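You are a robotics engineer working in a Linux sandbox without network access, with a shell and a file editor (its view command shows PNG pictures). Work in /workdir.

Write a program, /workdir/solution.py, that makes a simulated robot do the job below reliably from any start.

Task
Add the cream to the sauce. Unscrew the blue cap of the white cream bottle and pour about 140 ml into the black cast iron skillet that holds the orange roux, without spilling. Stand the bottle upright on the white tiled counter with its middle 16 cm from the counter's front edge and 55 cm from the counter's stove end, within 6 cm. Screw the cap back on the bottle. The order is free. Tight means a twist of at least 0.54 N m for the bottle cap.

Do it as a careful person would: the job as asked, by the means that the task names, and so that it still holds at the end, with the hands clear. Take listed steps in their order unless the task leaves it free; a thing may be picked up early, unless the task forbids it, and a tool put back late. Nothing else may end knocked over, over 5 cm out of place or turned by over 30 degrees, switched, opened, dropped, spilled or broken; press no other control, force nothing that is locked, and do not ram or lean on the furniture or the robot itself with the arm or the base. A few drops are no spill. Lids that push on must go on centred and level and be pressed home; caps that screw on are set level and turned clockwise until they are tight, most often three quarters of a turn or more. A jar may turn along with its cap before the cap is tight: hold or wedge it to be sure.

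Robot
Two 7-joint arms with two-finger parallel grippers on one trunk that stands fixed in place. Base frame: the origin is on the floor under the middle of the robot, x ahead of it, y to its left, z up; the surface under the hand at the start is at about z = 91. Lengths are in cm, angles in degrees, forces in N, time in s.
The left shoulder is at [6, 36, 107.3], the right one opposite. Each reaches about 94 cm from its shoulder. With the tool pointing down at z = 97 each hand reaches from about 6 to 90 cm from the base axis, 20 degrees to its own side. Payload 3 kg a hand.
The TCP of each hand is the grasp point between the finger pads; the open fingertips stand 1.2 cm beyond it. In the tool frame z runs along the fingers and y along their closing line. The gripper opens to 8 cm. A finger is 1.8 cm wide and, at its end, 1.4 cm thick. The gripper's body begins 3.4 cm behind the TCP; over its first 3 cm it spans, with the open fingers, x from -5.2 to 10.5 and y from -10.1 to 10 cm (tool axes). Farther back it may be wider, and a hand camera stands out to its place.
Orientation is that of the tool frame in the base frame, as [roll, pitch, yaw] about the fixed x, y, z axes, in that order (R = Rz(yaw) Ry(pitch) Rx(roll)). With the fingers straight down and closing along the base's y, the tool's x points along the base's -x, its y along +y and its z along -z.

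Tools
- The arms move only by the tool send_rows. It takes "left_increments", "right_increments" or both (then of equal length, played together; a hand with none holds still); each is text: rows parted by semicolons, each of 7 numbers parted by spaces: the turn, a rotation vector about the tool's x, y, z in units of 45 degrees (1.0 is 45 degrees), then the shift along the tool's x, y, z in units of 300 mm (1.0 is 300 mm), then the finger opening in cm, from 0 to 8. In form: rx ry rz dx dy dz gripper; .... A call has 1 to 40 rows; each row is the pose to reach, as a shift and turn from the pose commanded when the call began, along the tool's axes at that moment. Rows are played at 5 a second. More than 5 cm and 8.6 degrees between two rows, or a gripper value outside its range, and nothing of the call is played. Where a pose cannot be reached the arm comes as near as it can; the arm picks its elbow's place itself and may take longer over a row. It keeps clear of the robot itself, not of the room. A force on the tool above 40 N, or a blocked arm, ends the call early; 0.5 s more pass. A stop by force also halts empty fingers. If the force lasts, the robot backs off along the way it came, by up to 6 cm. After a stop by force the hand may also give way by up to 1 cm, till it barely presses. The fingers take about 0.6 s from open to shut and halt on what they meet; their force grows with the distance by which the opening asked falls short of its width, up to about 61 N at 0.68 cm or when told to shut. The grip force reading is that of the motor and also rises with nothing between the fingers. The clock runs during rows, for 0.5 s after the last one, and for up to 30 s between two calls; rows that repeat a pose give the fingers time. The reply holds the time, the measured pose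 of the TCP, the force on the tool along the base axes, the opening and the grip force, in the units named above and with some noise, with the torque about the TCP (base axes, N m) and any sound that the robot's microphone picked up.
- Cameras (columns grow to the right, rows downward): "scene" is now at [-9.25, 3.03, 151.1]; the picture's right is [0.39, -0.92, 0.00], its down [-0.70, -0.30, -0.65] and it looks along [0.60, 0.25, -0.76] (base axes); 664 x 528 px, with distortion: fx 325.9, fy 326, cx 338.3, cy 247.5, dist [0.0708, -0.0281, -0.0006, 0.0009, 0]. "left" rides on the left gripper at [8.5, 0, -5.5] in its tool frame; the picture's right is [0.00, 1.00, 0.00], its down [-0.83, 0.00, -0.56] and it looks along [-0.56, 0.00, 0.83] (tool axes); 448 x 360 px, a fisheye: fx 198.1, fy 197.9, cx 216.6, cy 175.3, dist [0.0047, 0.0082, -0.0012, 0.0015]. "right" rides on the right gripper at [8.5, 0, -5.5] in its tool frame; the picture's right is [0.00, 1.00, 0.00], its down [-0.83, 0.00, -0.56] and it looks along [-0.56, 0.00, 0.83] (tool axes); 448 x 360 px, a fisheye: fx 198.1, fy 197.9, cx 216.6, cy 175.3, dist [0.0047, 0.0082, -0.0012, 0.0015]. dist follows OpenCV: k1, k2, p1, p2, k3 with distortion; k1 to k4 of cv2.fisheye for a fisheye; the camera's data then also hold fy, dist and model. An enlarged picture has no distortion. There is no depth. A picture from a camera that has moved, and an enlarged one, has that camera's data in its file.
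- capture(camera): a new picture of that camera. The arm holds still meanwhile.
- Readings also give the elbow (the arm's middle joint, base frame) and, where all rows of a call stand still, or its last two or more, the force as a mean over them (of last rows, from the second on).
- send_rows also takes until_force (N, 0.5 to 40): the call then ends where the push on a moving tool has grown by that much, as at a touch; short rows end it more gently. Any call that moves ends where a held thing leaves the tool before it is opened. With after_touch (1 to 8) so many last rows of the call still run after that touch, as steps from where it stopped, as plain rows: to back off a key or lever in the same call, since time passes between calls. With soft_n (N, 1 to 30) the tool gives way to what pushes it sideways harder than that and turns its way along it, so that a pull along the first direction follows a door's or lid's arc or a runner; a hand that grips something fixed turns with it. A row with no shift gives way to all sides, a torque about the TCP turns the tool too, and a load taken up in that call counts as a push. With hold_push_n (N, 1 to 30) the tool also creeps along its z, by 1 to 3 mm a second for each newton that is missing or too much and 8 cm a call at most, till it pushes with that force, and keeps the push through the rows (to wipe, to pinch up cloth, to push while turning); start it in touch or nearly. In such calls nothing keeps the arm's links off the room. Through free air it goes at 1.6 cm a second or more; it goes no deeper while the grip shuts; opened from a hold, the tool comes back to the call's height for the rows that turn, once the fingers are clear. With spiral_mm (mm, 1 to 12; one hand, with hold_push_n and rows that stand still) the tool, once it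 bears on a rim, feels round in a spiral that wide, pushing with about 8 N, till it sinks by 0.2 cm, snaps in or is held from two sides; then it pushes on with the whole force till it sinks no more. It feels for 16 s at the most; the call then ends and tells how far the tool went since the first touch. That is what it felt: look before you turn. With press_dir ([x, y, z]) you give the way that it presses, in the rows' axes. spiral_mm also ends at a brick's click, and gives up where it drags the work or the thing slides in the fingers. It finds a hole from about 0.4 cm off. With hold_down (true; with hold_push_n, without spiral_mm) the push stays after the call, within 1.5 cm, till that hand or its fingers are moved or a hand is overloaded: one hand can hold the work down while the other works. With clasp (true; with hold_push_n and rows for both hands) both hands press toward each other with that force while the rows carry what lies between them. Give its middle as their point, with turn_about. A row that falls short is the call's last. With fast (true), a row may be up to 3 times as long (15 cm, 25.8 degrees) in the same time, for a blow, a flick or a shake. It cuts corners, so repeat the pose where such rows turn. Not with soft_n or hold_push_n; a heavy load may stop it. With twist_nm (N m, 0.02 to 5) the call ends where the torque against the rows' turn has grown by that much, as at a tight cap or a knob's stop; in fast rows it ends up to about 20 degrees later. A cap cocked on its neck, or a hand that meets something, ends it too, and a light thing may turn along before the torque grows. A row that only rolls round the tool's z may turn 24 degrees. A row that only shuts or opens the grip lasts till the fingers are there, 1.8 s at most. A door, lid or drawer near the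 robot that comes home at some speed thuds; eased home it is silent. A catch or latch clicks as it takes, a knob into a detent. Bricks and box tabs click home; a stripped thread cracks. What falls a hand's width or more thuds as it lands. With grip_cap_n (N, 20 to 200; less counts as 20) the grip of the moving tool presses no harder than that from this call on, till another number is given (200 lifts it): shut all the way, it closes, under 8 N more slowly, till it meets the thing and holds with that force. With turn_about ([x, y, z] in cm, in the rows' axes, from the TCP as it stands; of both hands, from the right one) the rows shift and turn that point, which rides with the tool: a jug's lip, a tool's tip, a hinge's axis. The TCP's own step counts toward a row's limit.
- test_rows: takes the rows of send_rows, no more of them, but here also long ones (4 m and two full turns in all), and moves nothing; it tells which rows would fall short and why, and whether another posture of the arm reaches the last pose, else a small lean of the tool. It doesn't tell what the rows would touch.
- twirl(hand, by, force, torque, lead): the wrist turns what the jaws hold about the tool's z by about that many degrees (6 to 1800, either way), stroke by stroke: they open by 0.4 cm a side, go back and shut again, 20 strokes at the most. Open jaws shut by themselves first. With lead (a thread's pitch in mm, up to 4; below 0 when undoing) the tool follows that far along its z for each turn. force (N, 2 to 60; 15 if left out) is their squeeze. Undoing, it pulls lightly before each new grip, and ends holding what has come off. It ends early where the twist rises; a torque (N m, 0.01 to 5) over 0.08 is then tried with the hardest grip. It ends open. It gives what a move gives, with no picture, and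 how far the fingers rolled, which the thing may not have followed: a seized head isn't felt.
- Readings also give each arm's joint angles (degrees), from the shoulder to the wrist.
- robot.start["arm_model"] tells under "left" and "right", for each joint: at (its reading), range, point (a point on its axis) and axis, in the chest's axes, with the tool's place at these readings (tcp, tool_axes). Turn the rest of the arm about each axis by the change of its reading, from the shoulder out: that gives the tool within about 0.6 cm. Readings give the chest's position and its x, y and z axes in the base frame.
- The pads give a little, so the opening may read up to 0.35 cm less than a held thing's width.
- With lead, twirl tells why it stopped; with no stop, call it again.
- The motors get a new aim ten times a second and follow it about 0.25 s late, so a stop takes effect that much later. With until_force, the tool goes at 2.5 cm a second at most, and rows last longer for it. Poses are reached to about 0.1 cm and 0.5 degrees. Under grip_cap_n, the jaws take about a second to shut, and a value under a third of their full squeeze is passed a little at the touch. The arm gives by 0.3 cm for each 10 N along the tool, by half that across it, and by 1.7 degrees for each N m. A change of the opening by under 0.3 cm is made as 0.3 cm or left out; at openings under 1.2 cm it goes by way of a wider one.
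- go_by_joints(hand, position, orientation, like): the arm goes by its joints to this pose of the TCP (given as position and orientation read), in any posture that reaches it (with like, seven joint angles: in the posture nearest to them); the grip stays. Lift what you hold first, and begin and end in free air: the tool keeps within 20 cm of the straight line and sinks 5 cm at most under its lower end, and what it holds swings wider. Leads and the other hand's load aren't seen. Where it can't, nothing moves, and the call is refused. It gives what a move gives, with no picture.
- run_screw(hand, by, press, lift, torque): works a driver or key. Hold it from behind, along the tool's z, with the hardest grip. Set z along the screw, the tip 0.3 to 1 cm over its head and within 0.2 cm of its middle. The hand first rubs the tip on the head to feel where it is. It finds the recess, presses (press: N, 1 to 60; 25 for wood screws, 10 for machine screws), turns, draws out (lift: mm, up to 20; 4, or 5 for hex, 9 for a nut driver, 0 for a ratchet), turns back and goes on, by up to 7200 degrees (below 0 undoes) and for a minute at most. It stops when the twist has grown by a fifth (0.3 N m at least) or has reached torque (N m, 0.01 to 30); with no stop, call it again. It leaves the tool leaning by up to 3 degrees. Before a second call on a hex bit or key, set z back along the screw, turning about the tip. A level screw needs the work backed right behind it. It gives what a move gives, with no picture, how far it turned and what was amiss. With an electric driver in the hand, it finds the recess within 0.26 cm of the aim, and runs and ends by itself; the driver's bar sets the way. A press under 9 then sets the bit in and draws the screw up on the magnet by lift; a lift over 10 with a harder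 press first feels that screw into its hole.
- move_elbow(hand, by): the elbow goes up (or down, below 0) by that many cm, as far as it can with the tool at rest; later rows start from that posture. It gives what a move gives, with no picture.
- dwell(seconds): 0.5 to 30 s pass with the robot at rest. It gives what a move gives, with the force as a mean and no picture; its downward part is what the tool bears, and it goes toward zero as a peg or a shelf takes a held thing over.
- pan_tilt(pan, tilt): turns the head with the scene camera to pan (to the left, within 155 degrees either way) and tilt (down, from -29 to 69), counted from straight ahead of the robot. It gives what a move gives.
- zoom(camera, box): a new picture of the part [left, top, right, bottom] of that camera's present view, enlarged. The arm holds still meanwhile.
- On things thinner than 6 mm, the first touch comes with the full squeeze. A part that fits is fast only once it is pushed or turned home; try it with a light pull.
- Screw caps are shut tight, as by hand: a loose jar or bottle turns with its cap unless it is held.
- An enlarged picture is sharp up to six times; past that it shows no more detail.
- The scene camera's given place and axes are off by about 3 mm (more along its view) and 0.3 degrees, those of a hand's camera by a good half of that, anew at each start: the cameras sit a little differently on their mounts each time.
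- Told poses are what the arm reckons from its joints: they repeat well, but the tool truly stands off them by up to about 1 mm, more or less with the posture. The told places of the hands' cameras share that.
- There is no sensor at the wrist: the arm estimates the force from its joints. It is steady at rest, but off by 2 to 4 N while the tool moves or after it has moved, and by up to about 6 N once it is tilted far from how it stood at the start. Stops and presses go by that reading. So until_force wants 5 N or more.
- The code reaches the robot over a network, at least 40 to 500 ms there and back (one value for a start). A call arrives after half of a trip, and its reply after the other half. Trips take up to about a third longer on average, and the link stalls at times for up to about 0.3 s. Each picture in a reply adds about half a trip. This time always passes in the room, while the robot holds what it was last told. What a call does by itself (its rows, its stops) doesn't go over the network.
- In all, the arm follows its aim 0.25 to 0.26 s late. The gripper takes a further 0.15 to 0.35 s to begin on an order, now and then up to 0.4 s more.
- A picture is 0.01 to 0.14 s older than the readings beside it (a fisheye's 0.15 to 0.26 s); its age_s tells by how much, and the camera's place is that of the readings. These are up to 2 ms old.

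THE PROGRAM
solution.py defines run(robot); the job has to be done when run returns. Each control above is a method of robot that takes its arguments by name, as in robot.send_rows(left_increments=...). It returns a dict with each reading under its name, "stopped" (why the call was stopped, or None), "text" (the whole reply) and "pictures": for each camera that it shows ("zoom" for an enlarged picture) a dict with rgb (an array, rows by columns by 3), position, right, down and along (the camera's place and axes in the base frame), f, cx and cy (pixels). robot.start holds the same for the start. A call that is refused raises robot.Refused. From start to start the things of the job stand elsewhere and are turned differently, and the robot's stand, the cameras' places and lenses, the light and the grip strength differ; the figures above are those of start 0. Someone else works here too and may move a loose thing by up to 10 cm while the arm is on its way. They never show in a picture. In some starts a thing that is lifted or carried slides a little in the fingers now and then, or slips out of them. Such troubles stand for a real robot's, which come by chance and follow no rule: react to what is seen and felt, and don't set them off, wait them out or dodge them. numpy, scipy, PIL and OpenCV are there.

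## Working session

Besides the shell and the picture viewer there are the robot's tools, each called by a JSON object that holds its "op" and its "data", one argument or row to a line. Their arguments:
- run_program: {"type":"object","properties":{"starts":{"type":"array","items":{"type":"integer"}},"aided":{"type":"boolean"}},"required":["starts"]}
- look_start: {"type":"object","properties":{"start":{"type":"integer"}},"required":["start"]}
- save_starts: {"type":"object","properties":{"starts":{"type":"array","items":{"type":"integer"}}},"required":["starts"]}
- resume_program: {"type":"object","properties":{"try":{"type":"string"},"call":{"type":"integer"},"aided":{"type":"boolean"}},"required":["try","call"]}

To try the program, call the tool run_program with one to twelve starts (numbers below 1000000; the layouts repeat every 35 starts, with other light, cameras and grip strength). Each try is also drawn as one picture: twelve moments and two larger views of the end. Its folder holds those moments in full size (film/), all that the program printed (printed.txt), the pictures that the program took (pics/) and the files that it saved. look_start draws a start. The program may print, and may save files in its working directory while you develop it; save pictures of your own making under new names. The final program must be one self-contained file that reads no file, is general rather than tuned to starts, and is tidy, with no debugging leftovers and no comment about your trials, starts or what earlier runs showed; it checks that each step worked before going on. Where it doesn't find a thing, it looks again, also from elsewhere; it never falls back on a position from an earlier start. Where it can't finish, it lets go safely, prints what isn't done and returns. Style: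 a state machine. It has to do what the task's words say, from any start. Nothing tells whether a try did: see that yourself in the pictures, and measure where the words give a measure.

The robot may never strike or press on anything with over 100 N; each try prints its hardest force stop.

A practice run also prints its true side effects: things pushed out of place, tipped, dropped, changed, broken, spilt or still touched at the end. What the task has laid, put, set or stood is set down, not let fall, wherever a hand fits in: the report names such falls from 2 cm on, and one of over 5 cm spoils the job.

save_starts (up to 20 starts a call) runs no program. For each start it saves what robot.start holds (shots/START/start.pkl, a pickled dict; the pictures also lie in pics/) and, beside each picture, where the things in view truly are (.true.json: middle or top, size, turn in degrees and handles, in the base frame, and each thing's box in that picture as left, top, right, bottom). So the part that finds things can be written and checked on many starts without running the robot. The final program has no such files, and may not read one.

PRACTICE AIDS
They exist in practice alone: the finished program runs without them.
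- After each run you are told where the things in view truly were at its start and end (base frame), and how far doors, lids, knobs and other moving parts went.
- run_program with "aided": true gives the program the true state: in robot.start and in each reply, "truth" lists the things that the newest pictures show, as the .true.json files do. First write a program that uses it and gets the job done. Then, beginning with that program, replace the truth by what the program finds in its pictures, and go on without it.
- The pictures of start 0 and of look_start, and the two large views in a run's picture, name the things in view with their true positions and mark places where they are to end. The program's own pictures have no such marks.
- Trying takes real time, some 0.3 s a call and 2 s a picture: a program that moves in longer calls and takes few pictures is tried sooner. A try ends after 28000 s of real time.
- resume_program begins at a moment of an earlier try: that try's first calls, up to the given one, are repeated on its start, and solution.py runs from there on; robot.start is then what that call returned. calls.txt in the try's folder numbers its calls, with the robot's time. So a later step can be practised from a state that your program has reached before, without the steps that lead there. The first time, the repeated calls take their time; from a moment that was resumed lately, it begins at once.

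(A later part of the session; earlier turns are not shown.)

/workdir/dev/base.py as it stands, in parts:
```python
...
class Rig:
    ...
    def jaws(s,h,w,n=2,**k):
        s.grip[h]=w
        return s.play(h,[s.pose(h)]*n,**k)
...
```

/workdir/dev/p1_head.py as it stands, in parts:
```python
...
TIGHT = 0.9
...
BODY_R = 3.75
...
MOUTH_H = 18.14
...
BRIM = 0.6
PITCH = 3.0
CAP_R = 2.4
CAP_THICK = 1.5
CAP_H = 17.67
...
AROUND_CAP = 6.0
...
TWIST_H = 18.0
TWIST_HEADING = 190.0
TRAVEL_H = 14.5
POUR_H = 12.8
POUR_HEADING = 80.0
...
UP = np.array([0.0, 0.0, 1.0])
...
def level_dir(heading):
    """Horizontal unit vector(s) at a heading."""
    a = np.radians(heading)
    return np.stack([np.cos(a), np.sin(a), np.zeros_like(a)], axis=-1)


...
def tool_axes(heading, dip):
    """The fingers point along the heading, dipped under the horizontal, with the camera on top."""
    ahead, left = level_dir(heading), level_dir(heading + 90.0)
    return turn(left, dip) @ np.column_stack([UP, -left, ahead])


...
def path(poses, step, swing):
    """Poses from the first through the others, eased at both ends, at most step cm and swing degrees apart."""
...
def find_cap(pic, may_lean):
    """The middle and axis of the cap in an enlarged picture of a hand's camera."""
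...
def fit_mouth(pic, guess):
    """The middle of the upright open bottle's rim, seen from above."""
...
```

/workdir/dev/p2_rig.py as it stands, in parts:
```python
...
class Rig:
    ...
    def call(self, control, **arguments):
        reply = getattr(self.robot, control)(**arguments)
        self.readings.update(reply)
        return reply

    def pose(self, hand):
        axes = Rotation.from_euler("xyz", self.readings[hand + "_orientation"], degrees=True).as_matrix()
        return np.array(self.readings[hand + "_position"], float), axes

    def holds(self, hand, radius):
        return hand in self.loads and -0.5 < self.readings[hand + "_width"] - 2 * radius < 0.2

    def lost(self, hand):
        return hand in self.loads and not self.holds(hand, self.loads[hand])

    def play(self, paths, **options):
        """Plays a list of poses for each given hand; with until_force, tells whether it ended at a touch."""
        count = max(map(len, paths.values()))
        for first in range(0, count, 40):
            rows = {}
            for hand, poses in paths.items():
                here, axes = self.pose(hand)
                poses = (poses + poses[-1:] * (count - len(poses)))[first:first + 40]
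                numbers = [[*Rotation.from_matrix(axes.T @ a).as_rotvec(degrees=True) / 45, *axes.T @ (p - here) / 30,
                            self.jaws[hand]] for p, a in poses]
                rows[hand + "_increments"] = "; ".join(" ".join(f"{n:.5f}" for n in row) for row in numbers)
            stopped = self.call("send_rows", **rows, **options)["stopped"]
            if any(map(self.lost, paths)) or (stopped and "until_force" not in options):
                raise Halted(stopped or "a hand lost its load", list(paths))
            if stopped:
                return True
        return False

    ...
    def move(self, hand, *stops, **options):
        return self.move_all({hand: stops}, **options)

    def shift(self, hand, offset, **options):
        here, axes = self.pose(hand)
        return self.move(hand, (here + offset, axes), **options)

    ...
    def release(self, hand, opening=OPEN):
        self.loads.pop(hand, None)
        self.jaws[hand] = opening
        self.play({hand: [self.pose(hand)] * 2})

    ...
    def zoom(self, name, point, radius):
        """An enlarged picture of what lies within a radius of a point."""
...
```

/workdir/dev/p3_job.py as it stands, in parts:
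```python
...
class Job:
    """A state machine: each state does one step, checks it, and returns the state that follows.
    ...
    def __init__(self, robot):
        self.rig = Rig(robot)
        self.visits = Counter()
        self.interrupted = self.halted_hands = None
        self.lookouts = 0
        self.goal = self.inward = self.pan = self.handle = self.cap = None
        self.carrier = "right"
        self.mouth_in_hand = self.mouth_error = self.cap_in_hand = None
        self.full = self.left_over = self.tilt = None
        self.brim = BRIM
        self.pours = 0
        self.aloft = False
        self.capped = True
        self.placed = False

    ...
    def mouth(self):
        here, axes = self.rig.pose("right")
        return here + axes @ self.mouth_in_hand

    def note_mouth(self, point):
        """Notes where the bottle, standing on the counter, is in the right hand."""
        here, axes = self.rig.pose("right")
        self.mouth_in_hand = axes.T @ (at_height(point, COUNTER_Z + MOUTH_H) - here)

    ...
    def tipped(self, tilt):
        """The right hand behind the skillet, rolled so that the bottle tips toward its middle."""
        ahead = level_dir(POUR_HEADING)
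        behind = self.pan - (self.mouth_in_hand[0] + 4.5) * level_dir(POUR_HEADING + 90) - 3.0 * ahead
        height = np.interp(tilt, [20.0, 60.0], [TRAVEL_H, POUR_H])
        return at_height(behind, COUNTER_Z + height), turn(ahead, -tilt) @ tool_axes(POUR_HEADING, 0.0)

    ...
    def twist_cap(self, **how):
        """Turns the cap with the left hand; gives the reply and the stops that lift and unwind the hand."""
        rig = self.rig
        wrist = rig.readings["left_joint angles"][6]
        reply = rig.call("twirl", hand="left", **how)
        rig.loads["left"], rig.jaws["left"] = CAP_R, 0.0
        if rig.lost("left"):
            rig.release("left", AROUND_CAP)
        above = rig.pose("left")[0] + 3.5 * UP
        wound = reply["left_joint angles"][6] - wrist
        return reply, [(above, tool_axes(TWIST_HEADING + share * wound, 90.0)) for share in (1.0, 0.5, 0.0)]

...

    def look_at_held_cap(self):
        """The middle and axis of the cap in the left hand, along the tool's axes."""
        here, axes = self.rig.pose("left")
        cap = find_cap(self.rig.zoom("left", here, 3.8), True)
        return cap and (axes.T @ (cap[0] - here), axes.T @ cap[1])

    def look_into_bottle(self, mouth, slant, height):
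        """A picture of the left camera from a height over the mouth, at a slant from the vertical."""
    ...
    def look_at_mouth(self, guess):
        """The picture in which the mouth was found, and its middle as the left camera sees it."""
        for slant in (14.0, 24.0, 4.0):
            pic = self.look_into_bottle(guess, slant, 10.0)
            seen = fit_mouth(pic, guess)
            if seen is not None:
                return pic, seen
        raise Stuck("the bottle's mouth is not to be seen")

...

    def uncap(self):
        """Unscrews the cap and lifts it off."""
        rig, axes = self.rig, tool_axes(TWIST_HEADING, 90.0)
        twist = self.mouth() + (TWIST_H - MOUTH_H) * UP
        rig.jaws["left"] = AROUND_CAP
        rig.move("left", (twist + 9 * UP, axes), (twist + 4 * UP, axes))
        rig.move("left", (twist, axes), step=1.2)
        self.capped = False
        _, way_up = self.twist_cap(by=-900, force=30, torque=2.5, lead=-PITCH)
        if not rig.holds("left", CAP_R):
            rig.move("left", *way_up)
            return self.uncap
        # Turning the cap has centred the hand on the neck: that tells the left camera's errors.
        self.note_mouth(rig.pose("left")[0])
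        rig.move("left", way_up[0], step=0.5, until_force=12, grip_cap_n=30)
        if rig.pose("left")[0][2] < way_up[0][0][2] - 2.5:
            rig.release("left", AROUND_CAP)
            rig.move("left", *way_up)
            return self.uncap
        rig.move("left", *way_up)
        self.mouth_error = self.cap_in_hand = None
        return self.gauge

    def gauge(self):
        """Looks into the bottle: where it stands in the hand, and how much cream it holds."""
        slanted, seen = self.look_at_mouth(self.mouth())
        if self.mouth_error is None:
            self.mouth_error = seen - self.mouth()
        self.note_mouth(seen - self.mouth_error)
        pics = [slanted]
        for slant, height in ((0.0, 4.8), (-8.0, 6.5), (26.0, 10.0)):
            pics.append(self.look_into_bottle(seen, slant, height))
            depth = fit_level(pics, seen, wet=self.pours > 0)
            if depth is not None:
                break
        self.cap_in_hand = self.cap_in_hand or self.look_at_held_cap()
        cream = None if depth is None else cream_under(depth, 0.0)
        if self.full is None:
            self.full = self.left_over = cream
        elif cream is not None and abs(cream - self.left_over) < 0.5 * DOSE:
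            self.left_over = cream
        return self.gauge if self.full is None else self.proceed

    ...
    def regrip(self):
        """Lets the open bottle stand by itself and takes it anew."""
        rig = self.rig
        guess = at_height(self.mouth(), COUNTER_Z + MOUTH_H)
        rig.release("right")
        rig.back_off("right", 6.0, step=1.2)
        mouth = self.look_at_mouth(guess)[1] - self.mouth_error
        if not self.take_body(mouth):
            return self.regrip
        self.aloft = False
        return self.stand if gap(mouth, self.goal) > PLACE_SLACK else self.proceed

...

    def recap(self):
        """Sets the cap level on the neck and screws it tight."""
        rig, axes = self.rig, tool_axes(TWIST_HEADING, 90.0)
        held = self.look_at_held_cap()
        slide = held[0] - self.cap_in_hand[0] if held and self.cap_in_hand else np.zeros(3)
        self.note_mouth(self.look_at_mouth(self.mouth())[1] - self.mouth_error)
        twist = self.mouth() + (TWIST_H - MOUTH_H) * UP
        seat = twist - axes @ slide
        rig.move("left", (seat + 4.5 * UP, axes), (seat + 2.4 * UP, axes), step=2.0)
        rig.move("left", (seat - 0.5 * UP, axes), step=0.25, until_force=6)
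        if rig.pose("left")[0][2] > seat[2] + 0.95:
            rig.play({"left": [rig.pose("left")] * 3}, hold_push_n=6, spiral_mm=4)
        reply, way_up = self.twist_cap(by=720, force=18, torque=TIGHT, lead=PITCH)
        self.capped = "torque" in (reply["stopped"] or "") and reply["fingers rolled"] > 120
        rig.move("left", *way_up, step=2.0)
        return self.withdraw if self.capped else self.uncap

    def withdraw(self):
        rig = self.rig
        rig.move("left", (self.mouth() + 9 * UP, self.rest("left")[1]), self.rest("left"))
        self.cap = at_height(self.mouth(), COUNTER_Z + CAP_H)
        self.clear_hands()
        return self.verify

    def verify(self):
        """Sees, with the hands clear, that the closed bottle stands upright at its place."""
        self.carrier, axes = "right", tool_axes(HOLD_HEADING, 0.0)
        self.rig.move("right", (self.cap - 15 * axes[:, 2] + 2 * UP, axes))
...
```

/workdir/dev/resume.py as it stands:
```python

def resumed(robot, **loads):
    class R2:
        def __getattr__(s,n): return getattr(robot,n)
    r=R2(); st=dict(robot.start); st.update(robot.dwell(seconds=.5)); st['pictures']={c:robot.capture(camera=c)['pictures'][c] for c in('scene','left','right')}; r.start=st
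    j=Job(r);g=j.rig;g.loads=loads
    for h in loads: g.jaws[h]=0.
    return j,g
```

View /tmp/m.png

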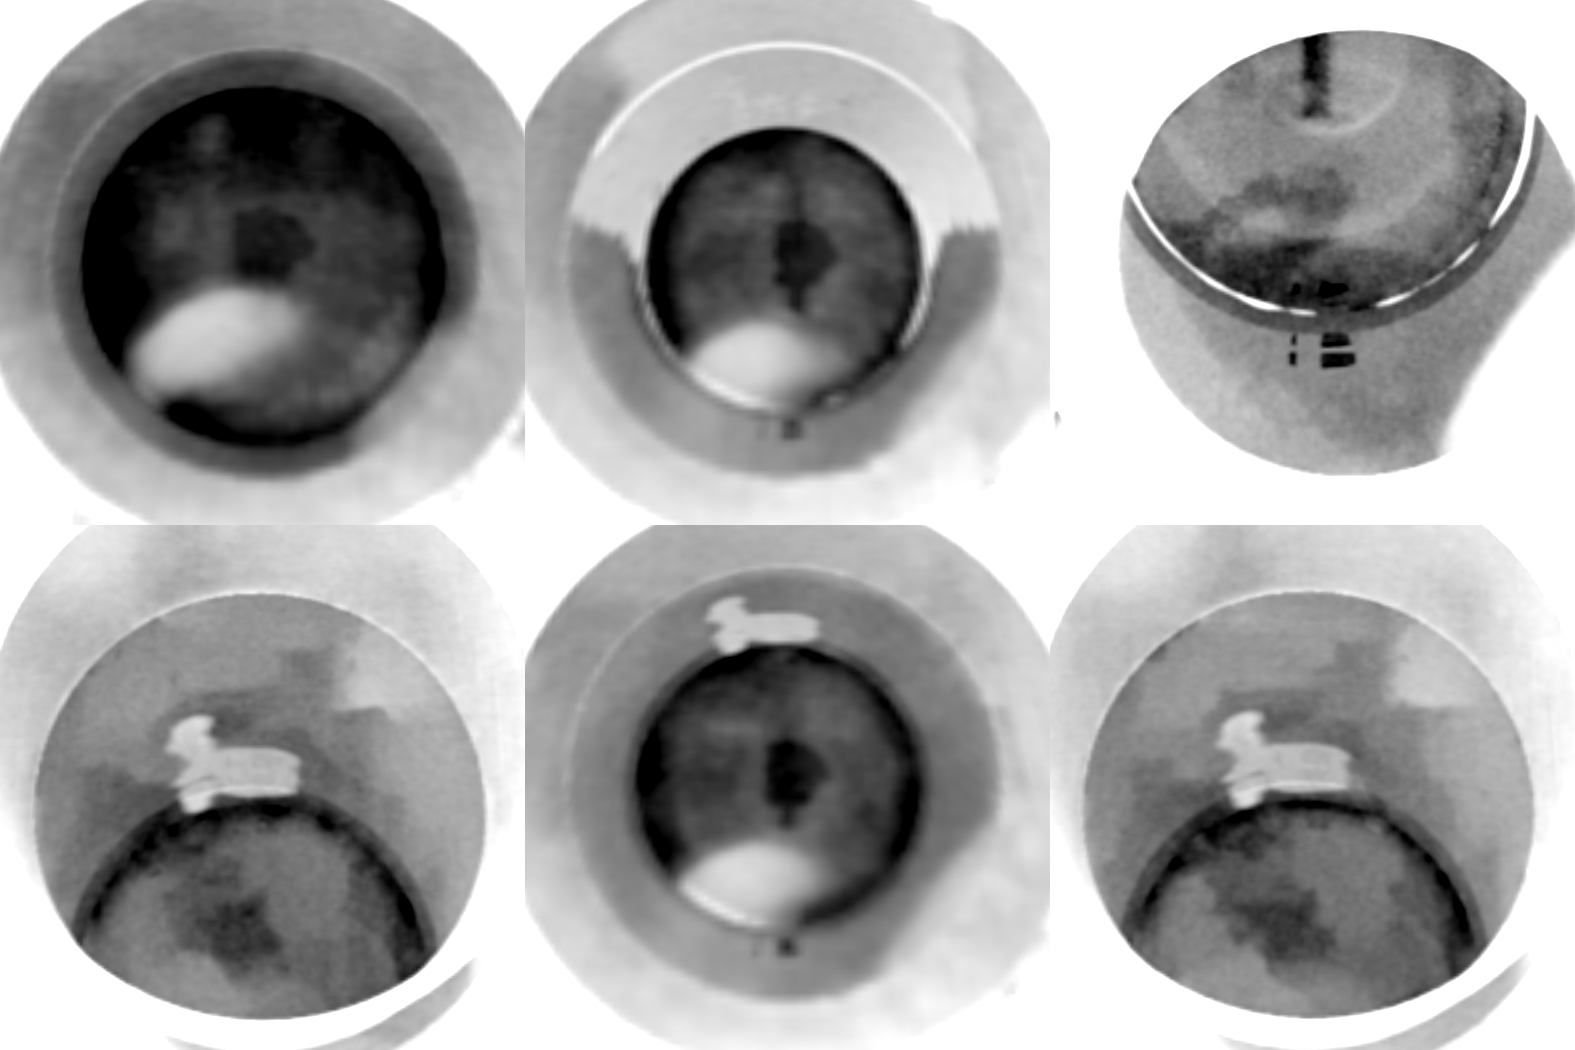

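```bash
cd /workdir/dev && cat > x3.py <<'E'
def run(robot):
    j,g=resumed(robot,left=CAP_R,right=BODY_R)
    j.pan=np.array([29.,-14.,95.5]);j.mouth_in_hand=np.array([11.6,0,.4]);tilt=88.59
    g.move('right',j.tipped(0.),step=3)
    g.play({"right": [j.tipped(t) for t in np.r_[3:tilt - 40:6, tilt - 38:tilt + 1:2]]})
    g.call('dwell',seconds=5.5)
    g.move('right',*[j.tipped(t) for t in np.linspace(tilt, 0.0, 10)[1:]],step=3,swing=6)
E
cat p1_head.py p2_rig.py p3_job.py p9_dev.py resume.py x3.py > ../solution.py
```

```text
(no output)
```

{"op": "resume_program", "data": {
  "try": "016_start9",
  "call": 35,
  "aided": true
}}

```text
start 9: the program ran to its end; ended at 138 s after 8 calls; force stops 0; side effects: spilled 145 ml or g; crema is still touched; crema/cap is still touched; something was spilt; picture: runs/018_start9/film.png
truly, at the start (base frame, cm): crema bottle middle [87.6, 2.1, 101.2], turned -86.0 degrees; cast iron skillet middle [26.8, 16.5, 93.5], turned 89.0 degrees; front counter top [30.0, -37.0, 91.0], turned -90.0 degrees; sausage slice middle [59.5, 17.7, 93.5], turned -23.0 degrees; sausage slice middle [62.9, 19.9, 94.1], turned -156.0 degrees; sausage half slice middle [61.1, 15.6, 93.4], turned 100.0 degrees; sausage slice middle [62.2, 19.5, 93.4], turned 44.0 degrees; sausage slice middle [62.6, 23.6, 93.4], turned 111.0 degrees; sausage slice middle [64.8, 21.2, 94.7], turned -47.0 degrees; sausage half slice middle [60.6, 11.2, 93.5], turned -178.0 degrees; sausage slice middle [63.8, 15.3, 94.1], turned 3.0 degrees; sausage slice middle [65.2, 18.1, 94.2], turned -64.0 degrees; sausage slice middle [64.1, 27.1, 93.4], turned -173.0 degrees; sausage slice middle [66.5, 24.2, 94.1], turned 70.0 degrees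; sausage half slice middle [62.7, 10.4, 93.5], turned 178.0 degrees; sausage slice middle [67.7, 18.9, 94.9], turned -114.0 degrees
truly, at the end (base frame, cm): crema bottle middle [44.5, -19.2, 107.7], turned -145.0 degrees; cast iron skillet middle [26.8, 16.5, 93.5], turned 89.0 degrees; front counter top [30.0, -37.0, 91.0], turned -90.0 degrees; bottle cap middle [37.9, 36.1, 118.6], turned -129.0 degrees; prep bowl middle [50.9, -18.5, 93.2], turned -90.0 degrees; prep bowl middle [50.5, -34.2, 93.2], turned -60.0 degrees; pasta bowl middle [66.4, -25.3, 94.5], turned -90.0 degrees; pasta bowl middle [66.4, -25.3, 93.3], turned -90.0 degrees; shrimp piece middle [63.1, -3.1, 93.6], turned -61.0 degrees; shrimp piece middle [62.4, -0.8, 93.5], turned -102.0 degrees; shrimp piece middle [65.2, -3.8, 93.6], turned -115.0 degrees; shrimp piece middle [63.6, -0.7, 94.5], turned -121.0 degrees; shrimp piece middle [65.9, -2.6, 94.4], turned -104.0 degrees; shrimp piece middle [68.0, -3.6, 93.6], turned -179.0 degrees; shrimp piece middle [62.8, 2.8, 93.5], turned 176.0 degrees; shrimp piece middle [64.6, 1.8, 94.4], turned -173.0 degrees
truly, parts that move: cooker dial turns from 0 (shut) to 120 (open) degrees: 0 at the start, 0 to 0 on the way, 0 at the end
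```

```bash
cd /workdir/dev && python3 - <<'E'
def sub(f,*pairs):
    s=open(f).read()
    for a,b in pairs:
        assert s.count(a)==1,(a,s.count(a));s=s.replace(a,b)
    open(f,'w').write(s)
open('ed.py','w').write('''def sub(f,*pairs):
    s=open(f).read()
    for a,b in pairs:
        assert s.count(a)==1,(a,s.count(a));s=s.replace(a,b)
    open(f,'w').write(s)
def method(f,name,text):
    import re
    s=open(f).read()
    m=re.search(r'^( *)def '+name+r'\\(.*?\\n(?:(?:\\1 +.*)?\\n)*',s,re.M)
    tail='\\n' if m[1] else '\\n\\n'
    if m[0].endswith('\\n\\n\\n'): tail='\\n\\n'
    open(f,'w').write(s[:m.start()]+(text.strip('\\n')+'\\n'+tail if text else '')+s[m.end():])
''')
from ed import *
sub('p1_head.py',("TRAVEL_H = 14.5\nPOUR_H = 12.8","TRAVEL_H = 15.3\nPOUR_H = 13.0"))
sub('p2_rig.py',('''with until_force, tells whether it ended at a touch."""
        count''','''where they feel their way, tells whether they touched."""
        feeling = "until_force" in options or "hold_push_n" in options
        count'''),('(stopped and "until_force" not in options)','(stopped and not feeling)'))
sub('p3_job.py',("+ 4.5) * level_dir(POUR_HEADING + 90) - 3.0 * ahead","+ 5.2) * level_dir(POUR_HEADING + 90) - 3.4 * ahead"),
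("[20.0, 60.0], [TRAVEL_H","[50.0, 82.0], [TRAVEL_H"),
("self.mouth_error = self.cap_in_hand = None\n        self.full","self.mouth_error = self.cap_slide = None\n        self.full"),
("        self.mouth_error = self.cap_in_hand = None\n        return","        self.mouth_error = None\n        return"),
("        self.cap_in_hand = self.cap_in_hand or self.look_at_held_cap()\n",""),
('''        pics = [slanted]
        for slant, height in ((0.0, 4.8), (-8.0, 6.5), (26.0, 10.0)):''','''        pics = []
        for slant, height in ((0.0, 3.7), (20.0, 8.0), (-8.0, 5.5)):'''),
("slanted, seen = self.look_at_mouth","seen = self.look_at_mouth"),
("self.look_at_mouth(guess)[1]","self.look_at_mouth(guess)"),
("The picture in which the mouth was found, and its middle as the left camera sees it.","The middle of the mouth as the left camera sees it."),
('''            pic = self.look_into_bottle(guess, slant, 10.0)
            seen = fit_mouth(pic, guess)
            if seen is not None:
                return pic, seen''','''            seen = fit_mouth(self.look_into_bottle(guess, slant, 10.0), guess)
            if seen is not None:
                return seen'''))
method('p3_job.py','look_at_held_cap','''
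    def look_at_held_cap(self):
        """How far the cap has slid in the left hand, which points down."""
        here = self.rig.pose("left")[0]
        cap = find_cap(self.rig.zoom("left", here, 3.8), may_lean=True)
        return cap[0] - self.mouth_error - here + (TWIST_H - CAP_H) * UP if cap else np.zeros(3)
''')
method('p3_job.py','recap','''
    def recap(self):
        """Sets the cap level on the neck."""
        rig, axes = self.rig, tool_axes(TWIST_HEADING, 90.0)
        self.note_mouth(self.look_at_mouth(self.mouth()) - self.mouth_error)
        slide = self.look_at_held_cap()
        seat = self.mouth() + (TWIST_H - MOUTH_H) * UP - slide
        rig.move("left", (seat + 4.5 * UP, axes), (seat + 2.2 * UP, axes), step=2.0)
        rig.move("left", (seat - 0.5 * UP, axes), step=0.25, until_force=6)
        if rig.pose("left")[0][2] > seat[2] + ON_RIM:
            rig.play({"left": [rig.pose("left")] * 3}, hold_push_n=6, spiral_mm=4)
        if rig.pose("left")[0][2] > seat[2] + ON_RIM:
            rig.shift("left", 3 * UP)
            return self.recap
        if np.linalg.norm(slide) > 0.35:
            rig.release("left", AROUND_CAP)
            rig.shift("left", slide)
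        return self.tighten

    def tighten(self):
        """Screws the cap on; a twist that rises too early means that it is cocked."""
        reply, way_up = self.twist_cap(by=720, force=18, torque=TIGHT, lead=PITCH)
        self.capped = "torque" in (reply["stopped"] or "") and reply["fingers rolled"] > 120
        self.rig.release("left", AROUND_CAP)
        self.rig.move("left", *way_up, step=2.0)
        return self.withdraw if self.capped else self.uncap
''')
sub('p3_job.py',(" = self.cap_slide = None"," = None"),('''        rig.loads["left"], rig.jaws["left"] = CAP_R, 0.0
        if rig.lost("left"):
            rig.release("left", AROUND_CAP)
''','''        rig.loads["left"], rig.jaws["left"] = CAP_R, 0.0
'''))
method('p3_job.py','uncap','''
    def uncap(self):
        """Unscrews the cap and lifts it off."""
        rig, axes = self.rig, tool_axes(TWIST_HEADING, 90.0)
        twist = self.mouth() + (TWIST_H - MOUTH_H) * UP
        rig.jaws["left"] = AROUND_CAP
        rig.move("left", (twist + 9 * UP, axes), (twist + 4 * UP, axes))
        rig.move("left", (twist, axes), step=1.2)
        self.capped = False
        _, way_up = self.twist_cap(by=-900, force=30, torque=2.5, lead=-PITCH)
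        if rig.holds("left", CAP_R):
            # Turning the cap has centred the hand on the neck, which will tell the left camera's error.
            self.note_mouth(rig.pose("left")[0])
            self.mouth_error = None
            rig.move("left", way_up[0], step=0.5, until_force=12, grip_cap_n=30)
        is_off = rig.pose("left")[0][2] > way_up[0][0][2] - 2.5
        if not is_off:
            rig.release("left", AROUND_CAP)
        rig.move("left", *way_up)
        return self.gauge if is_off else self.uncap
''')
sub('p1_head.py',("PITCH = 3.0\n","PITCH = 3.0\nON_RIM = 0.9\n"))
E
cat > calib.py <<'E'
POURS=1
_t=Job.tipped
def tipped(self,t):
    p=self.pan;self.pan=np.array([self.goal[0]-5,self.goal[1]-2,95.]);r=_t(self,t);self.pan=p;return r
Job.tipped=tipped
_li=Job.look_into_bottle
def look_into_bottle(self,m,s,h):
    r=_li(self,m,s,h)
    if s==0: _li(self,m,0.,4.8)
    return r
Job.look_into_bottle=look_into_bottle
E
cat p1_head.py p2_rig.py p3_job.py p9_dev.py calib.py > ../solution.py; cd /tmp && python3 -c "import sys;sys.path.insert(0,'/workdir');import solution"
```

```text
(no output)
```

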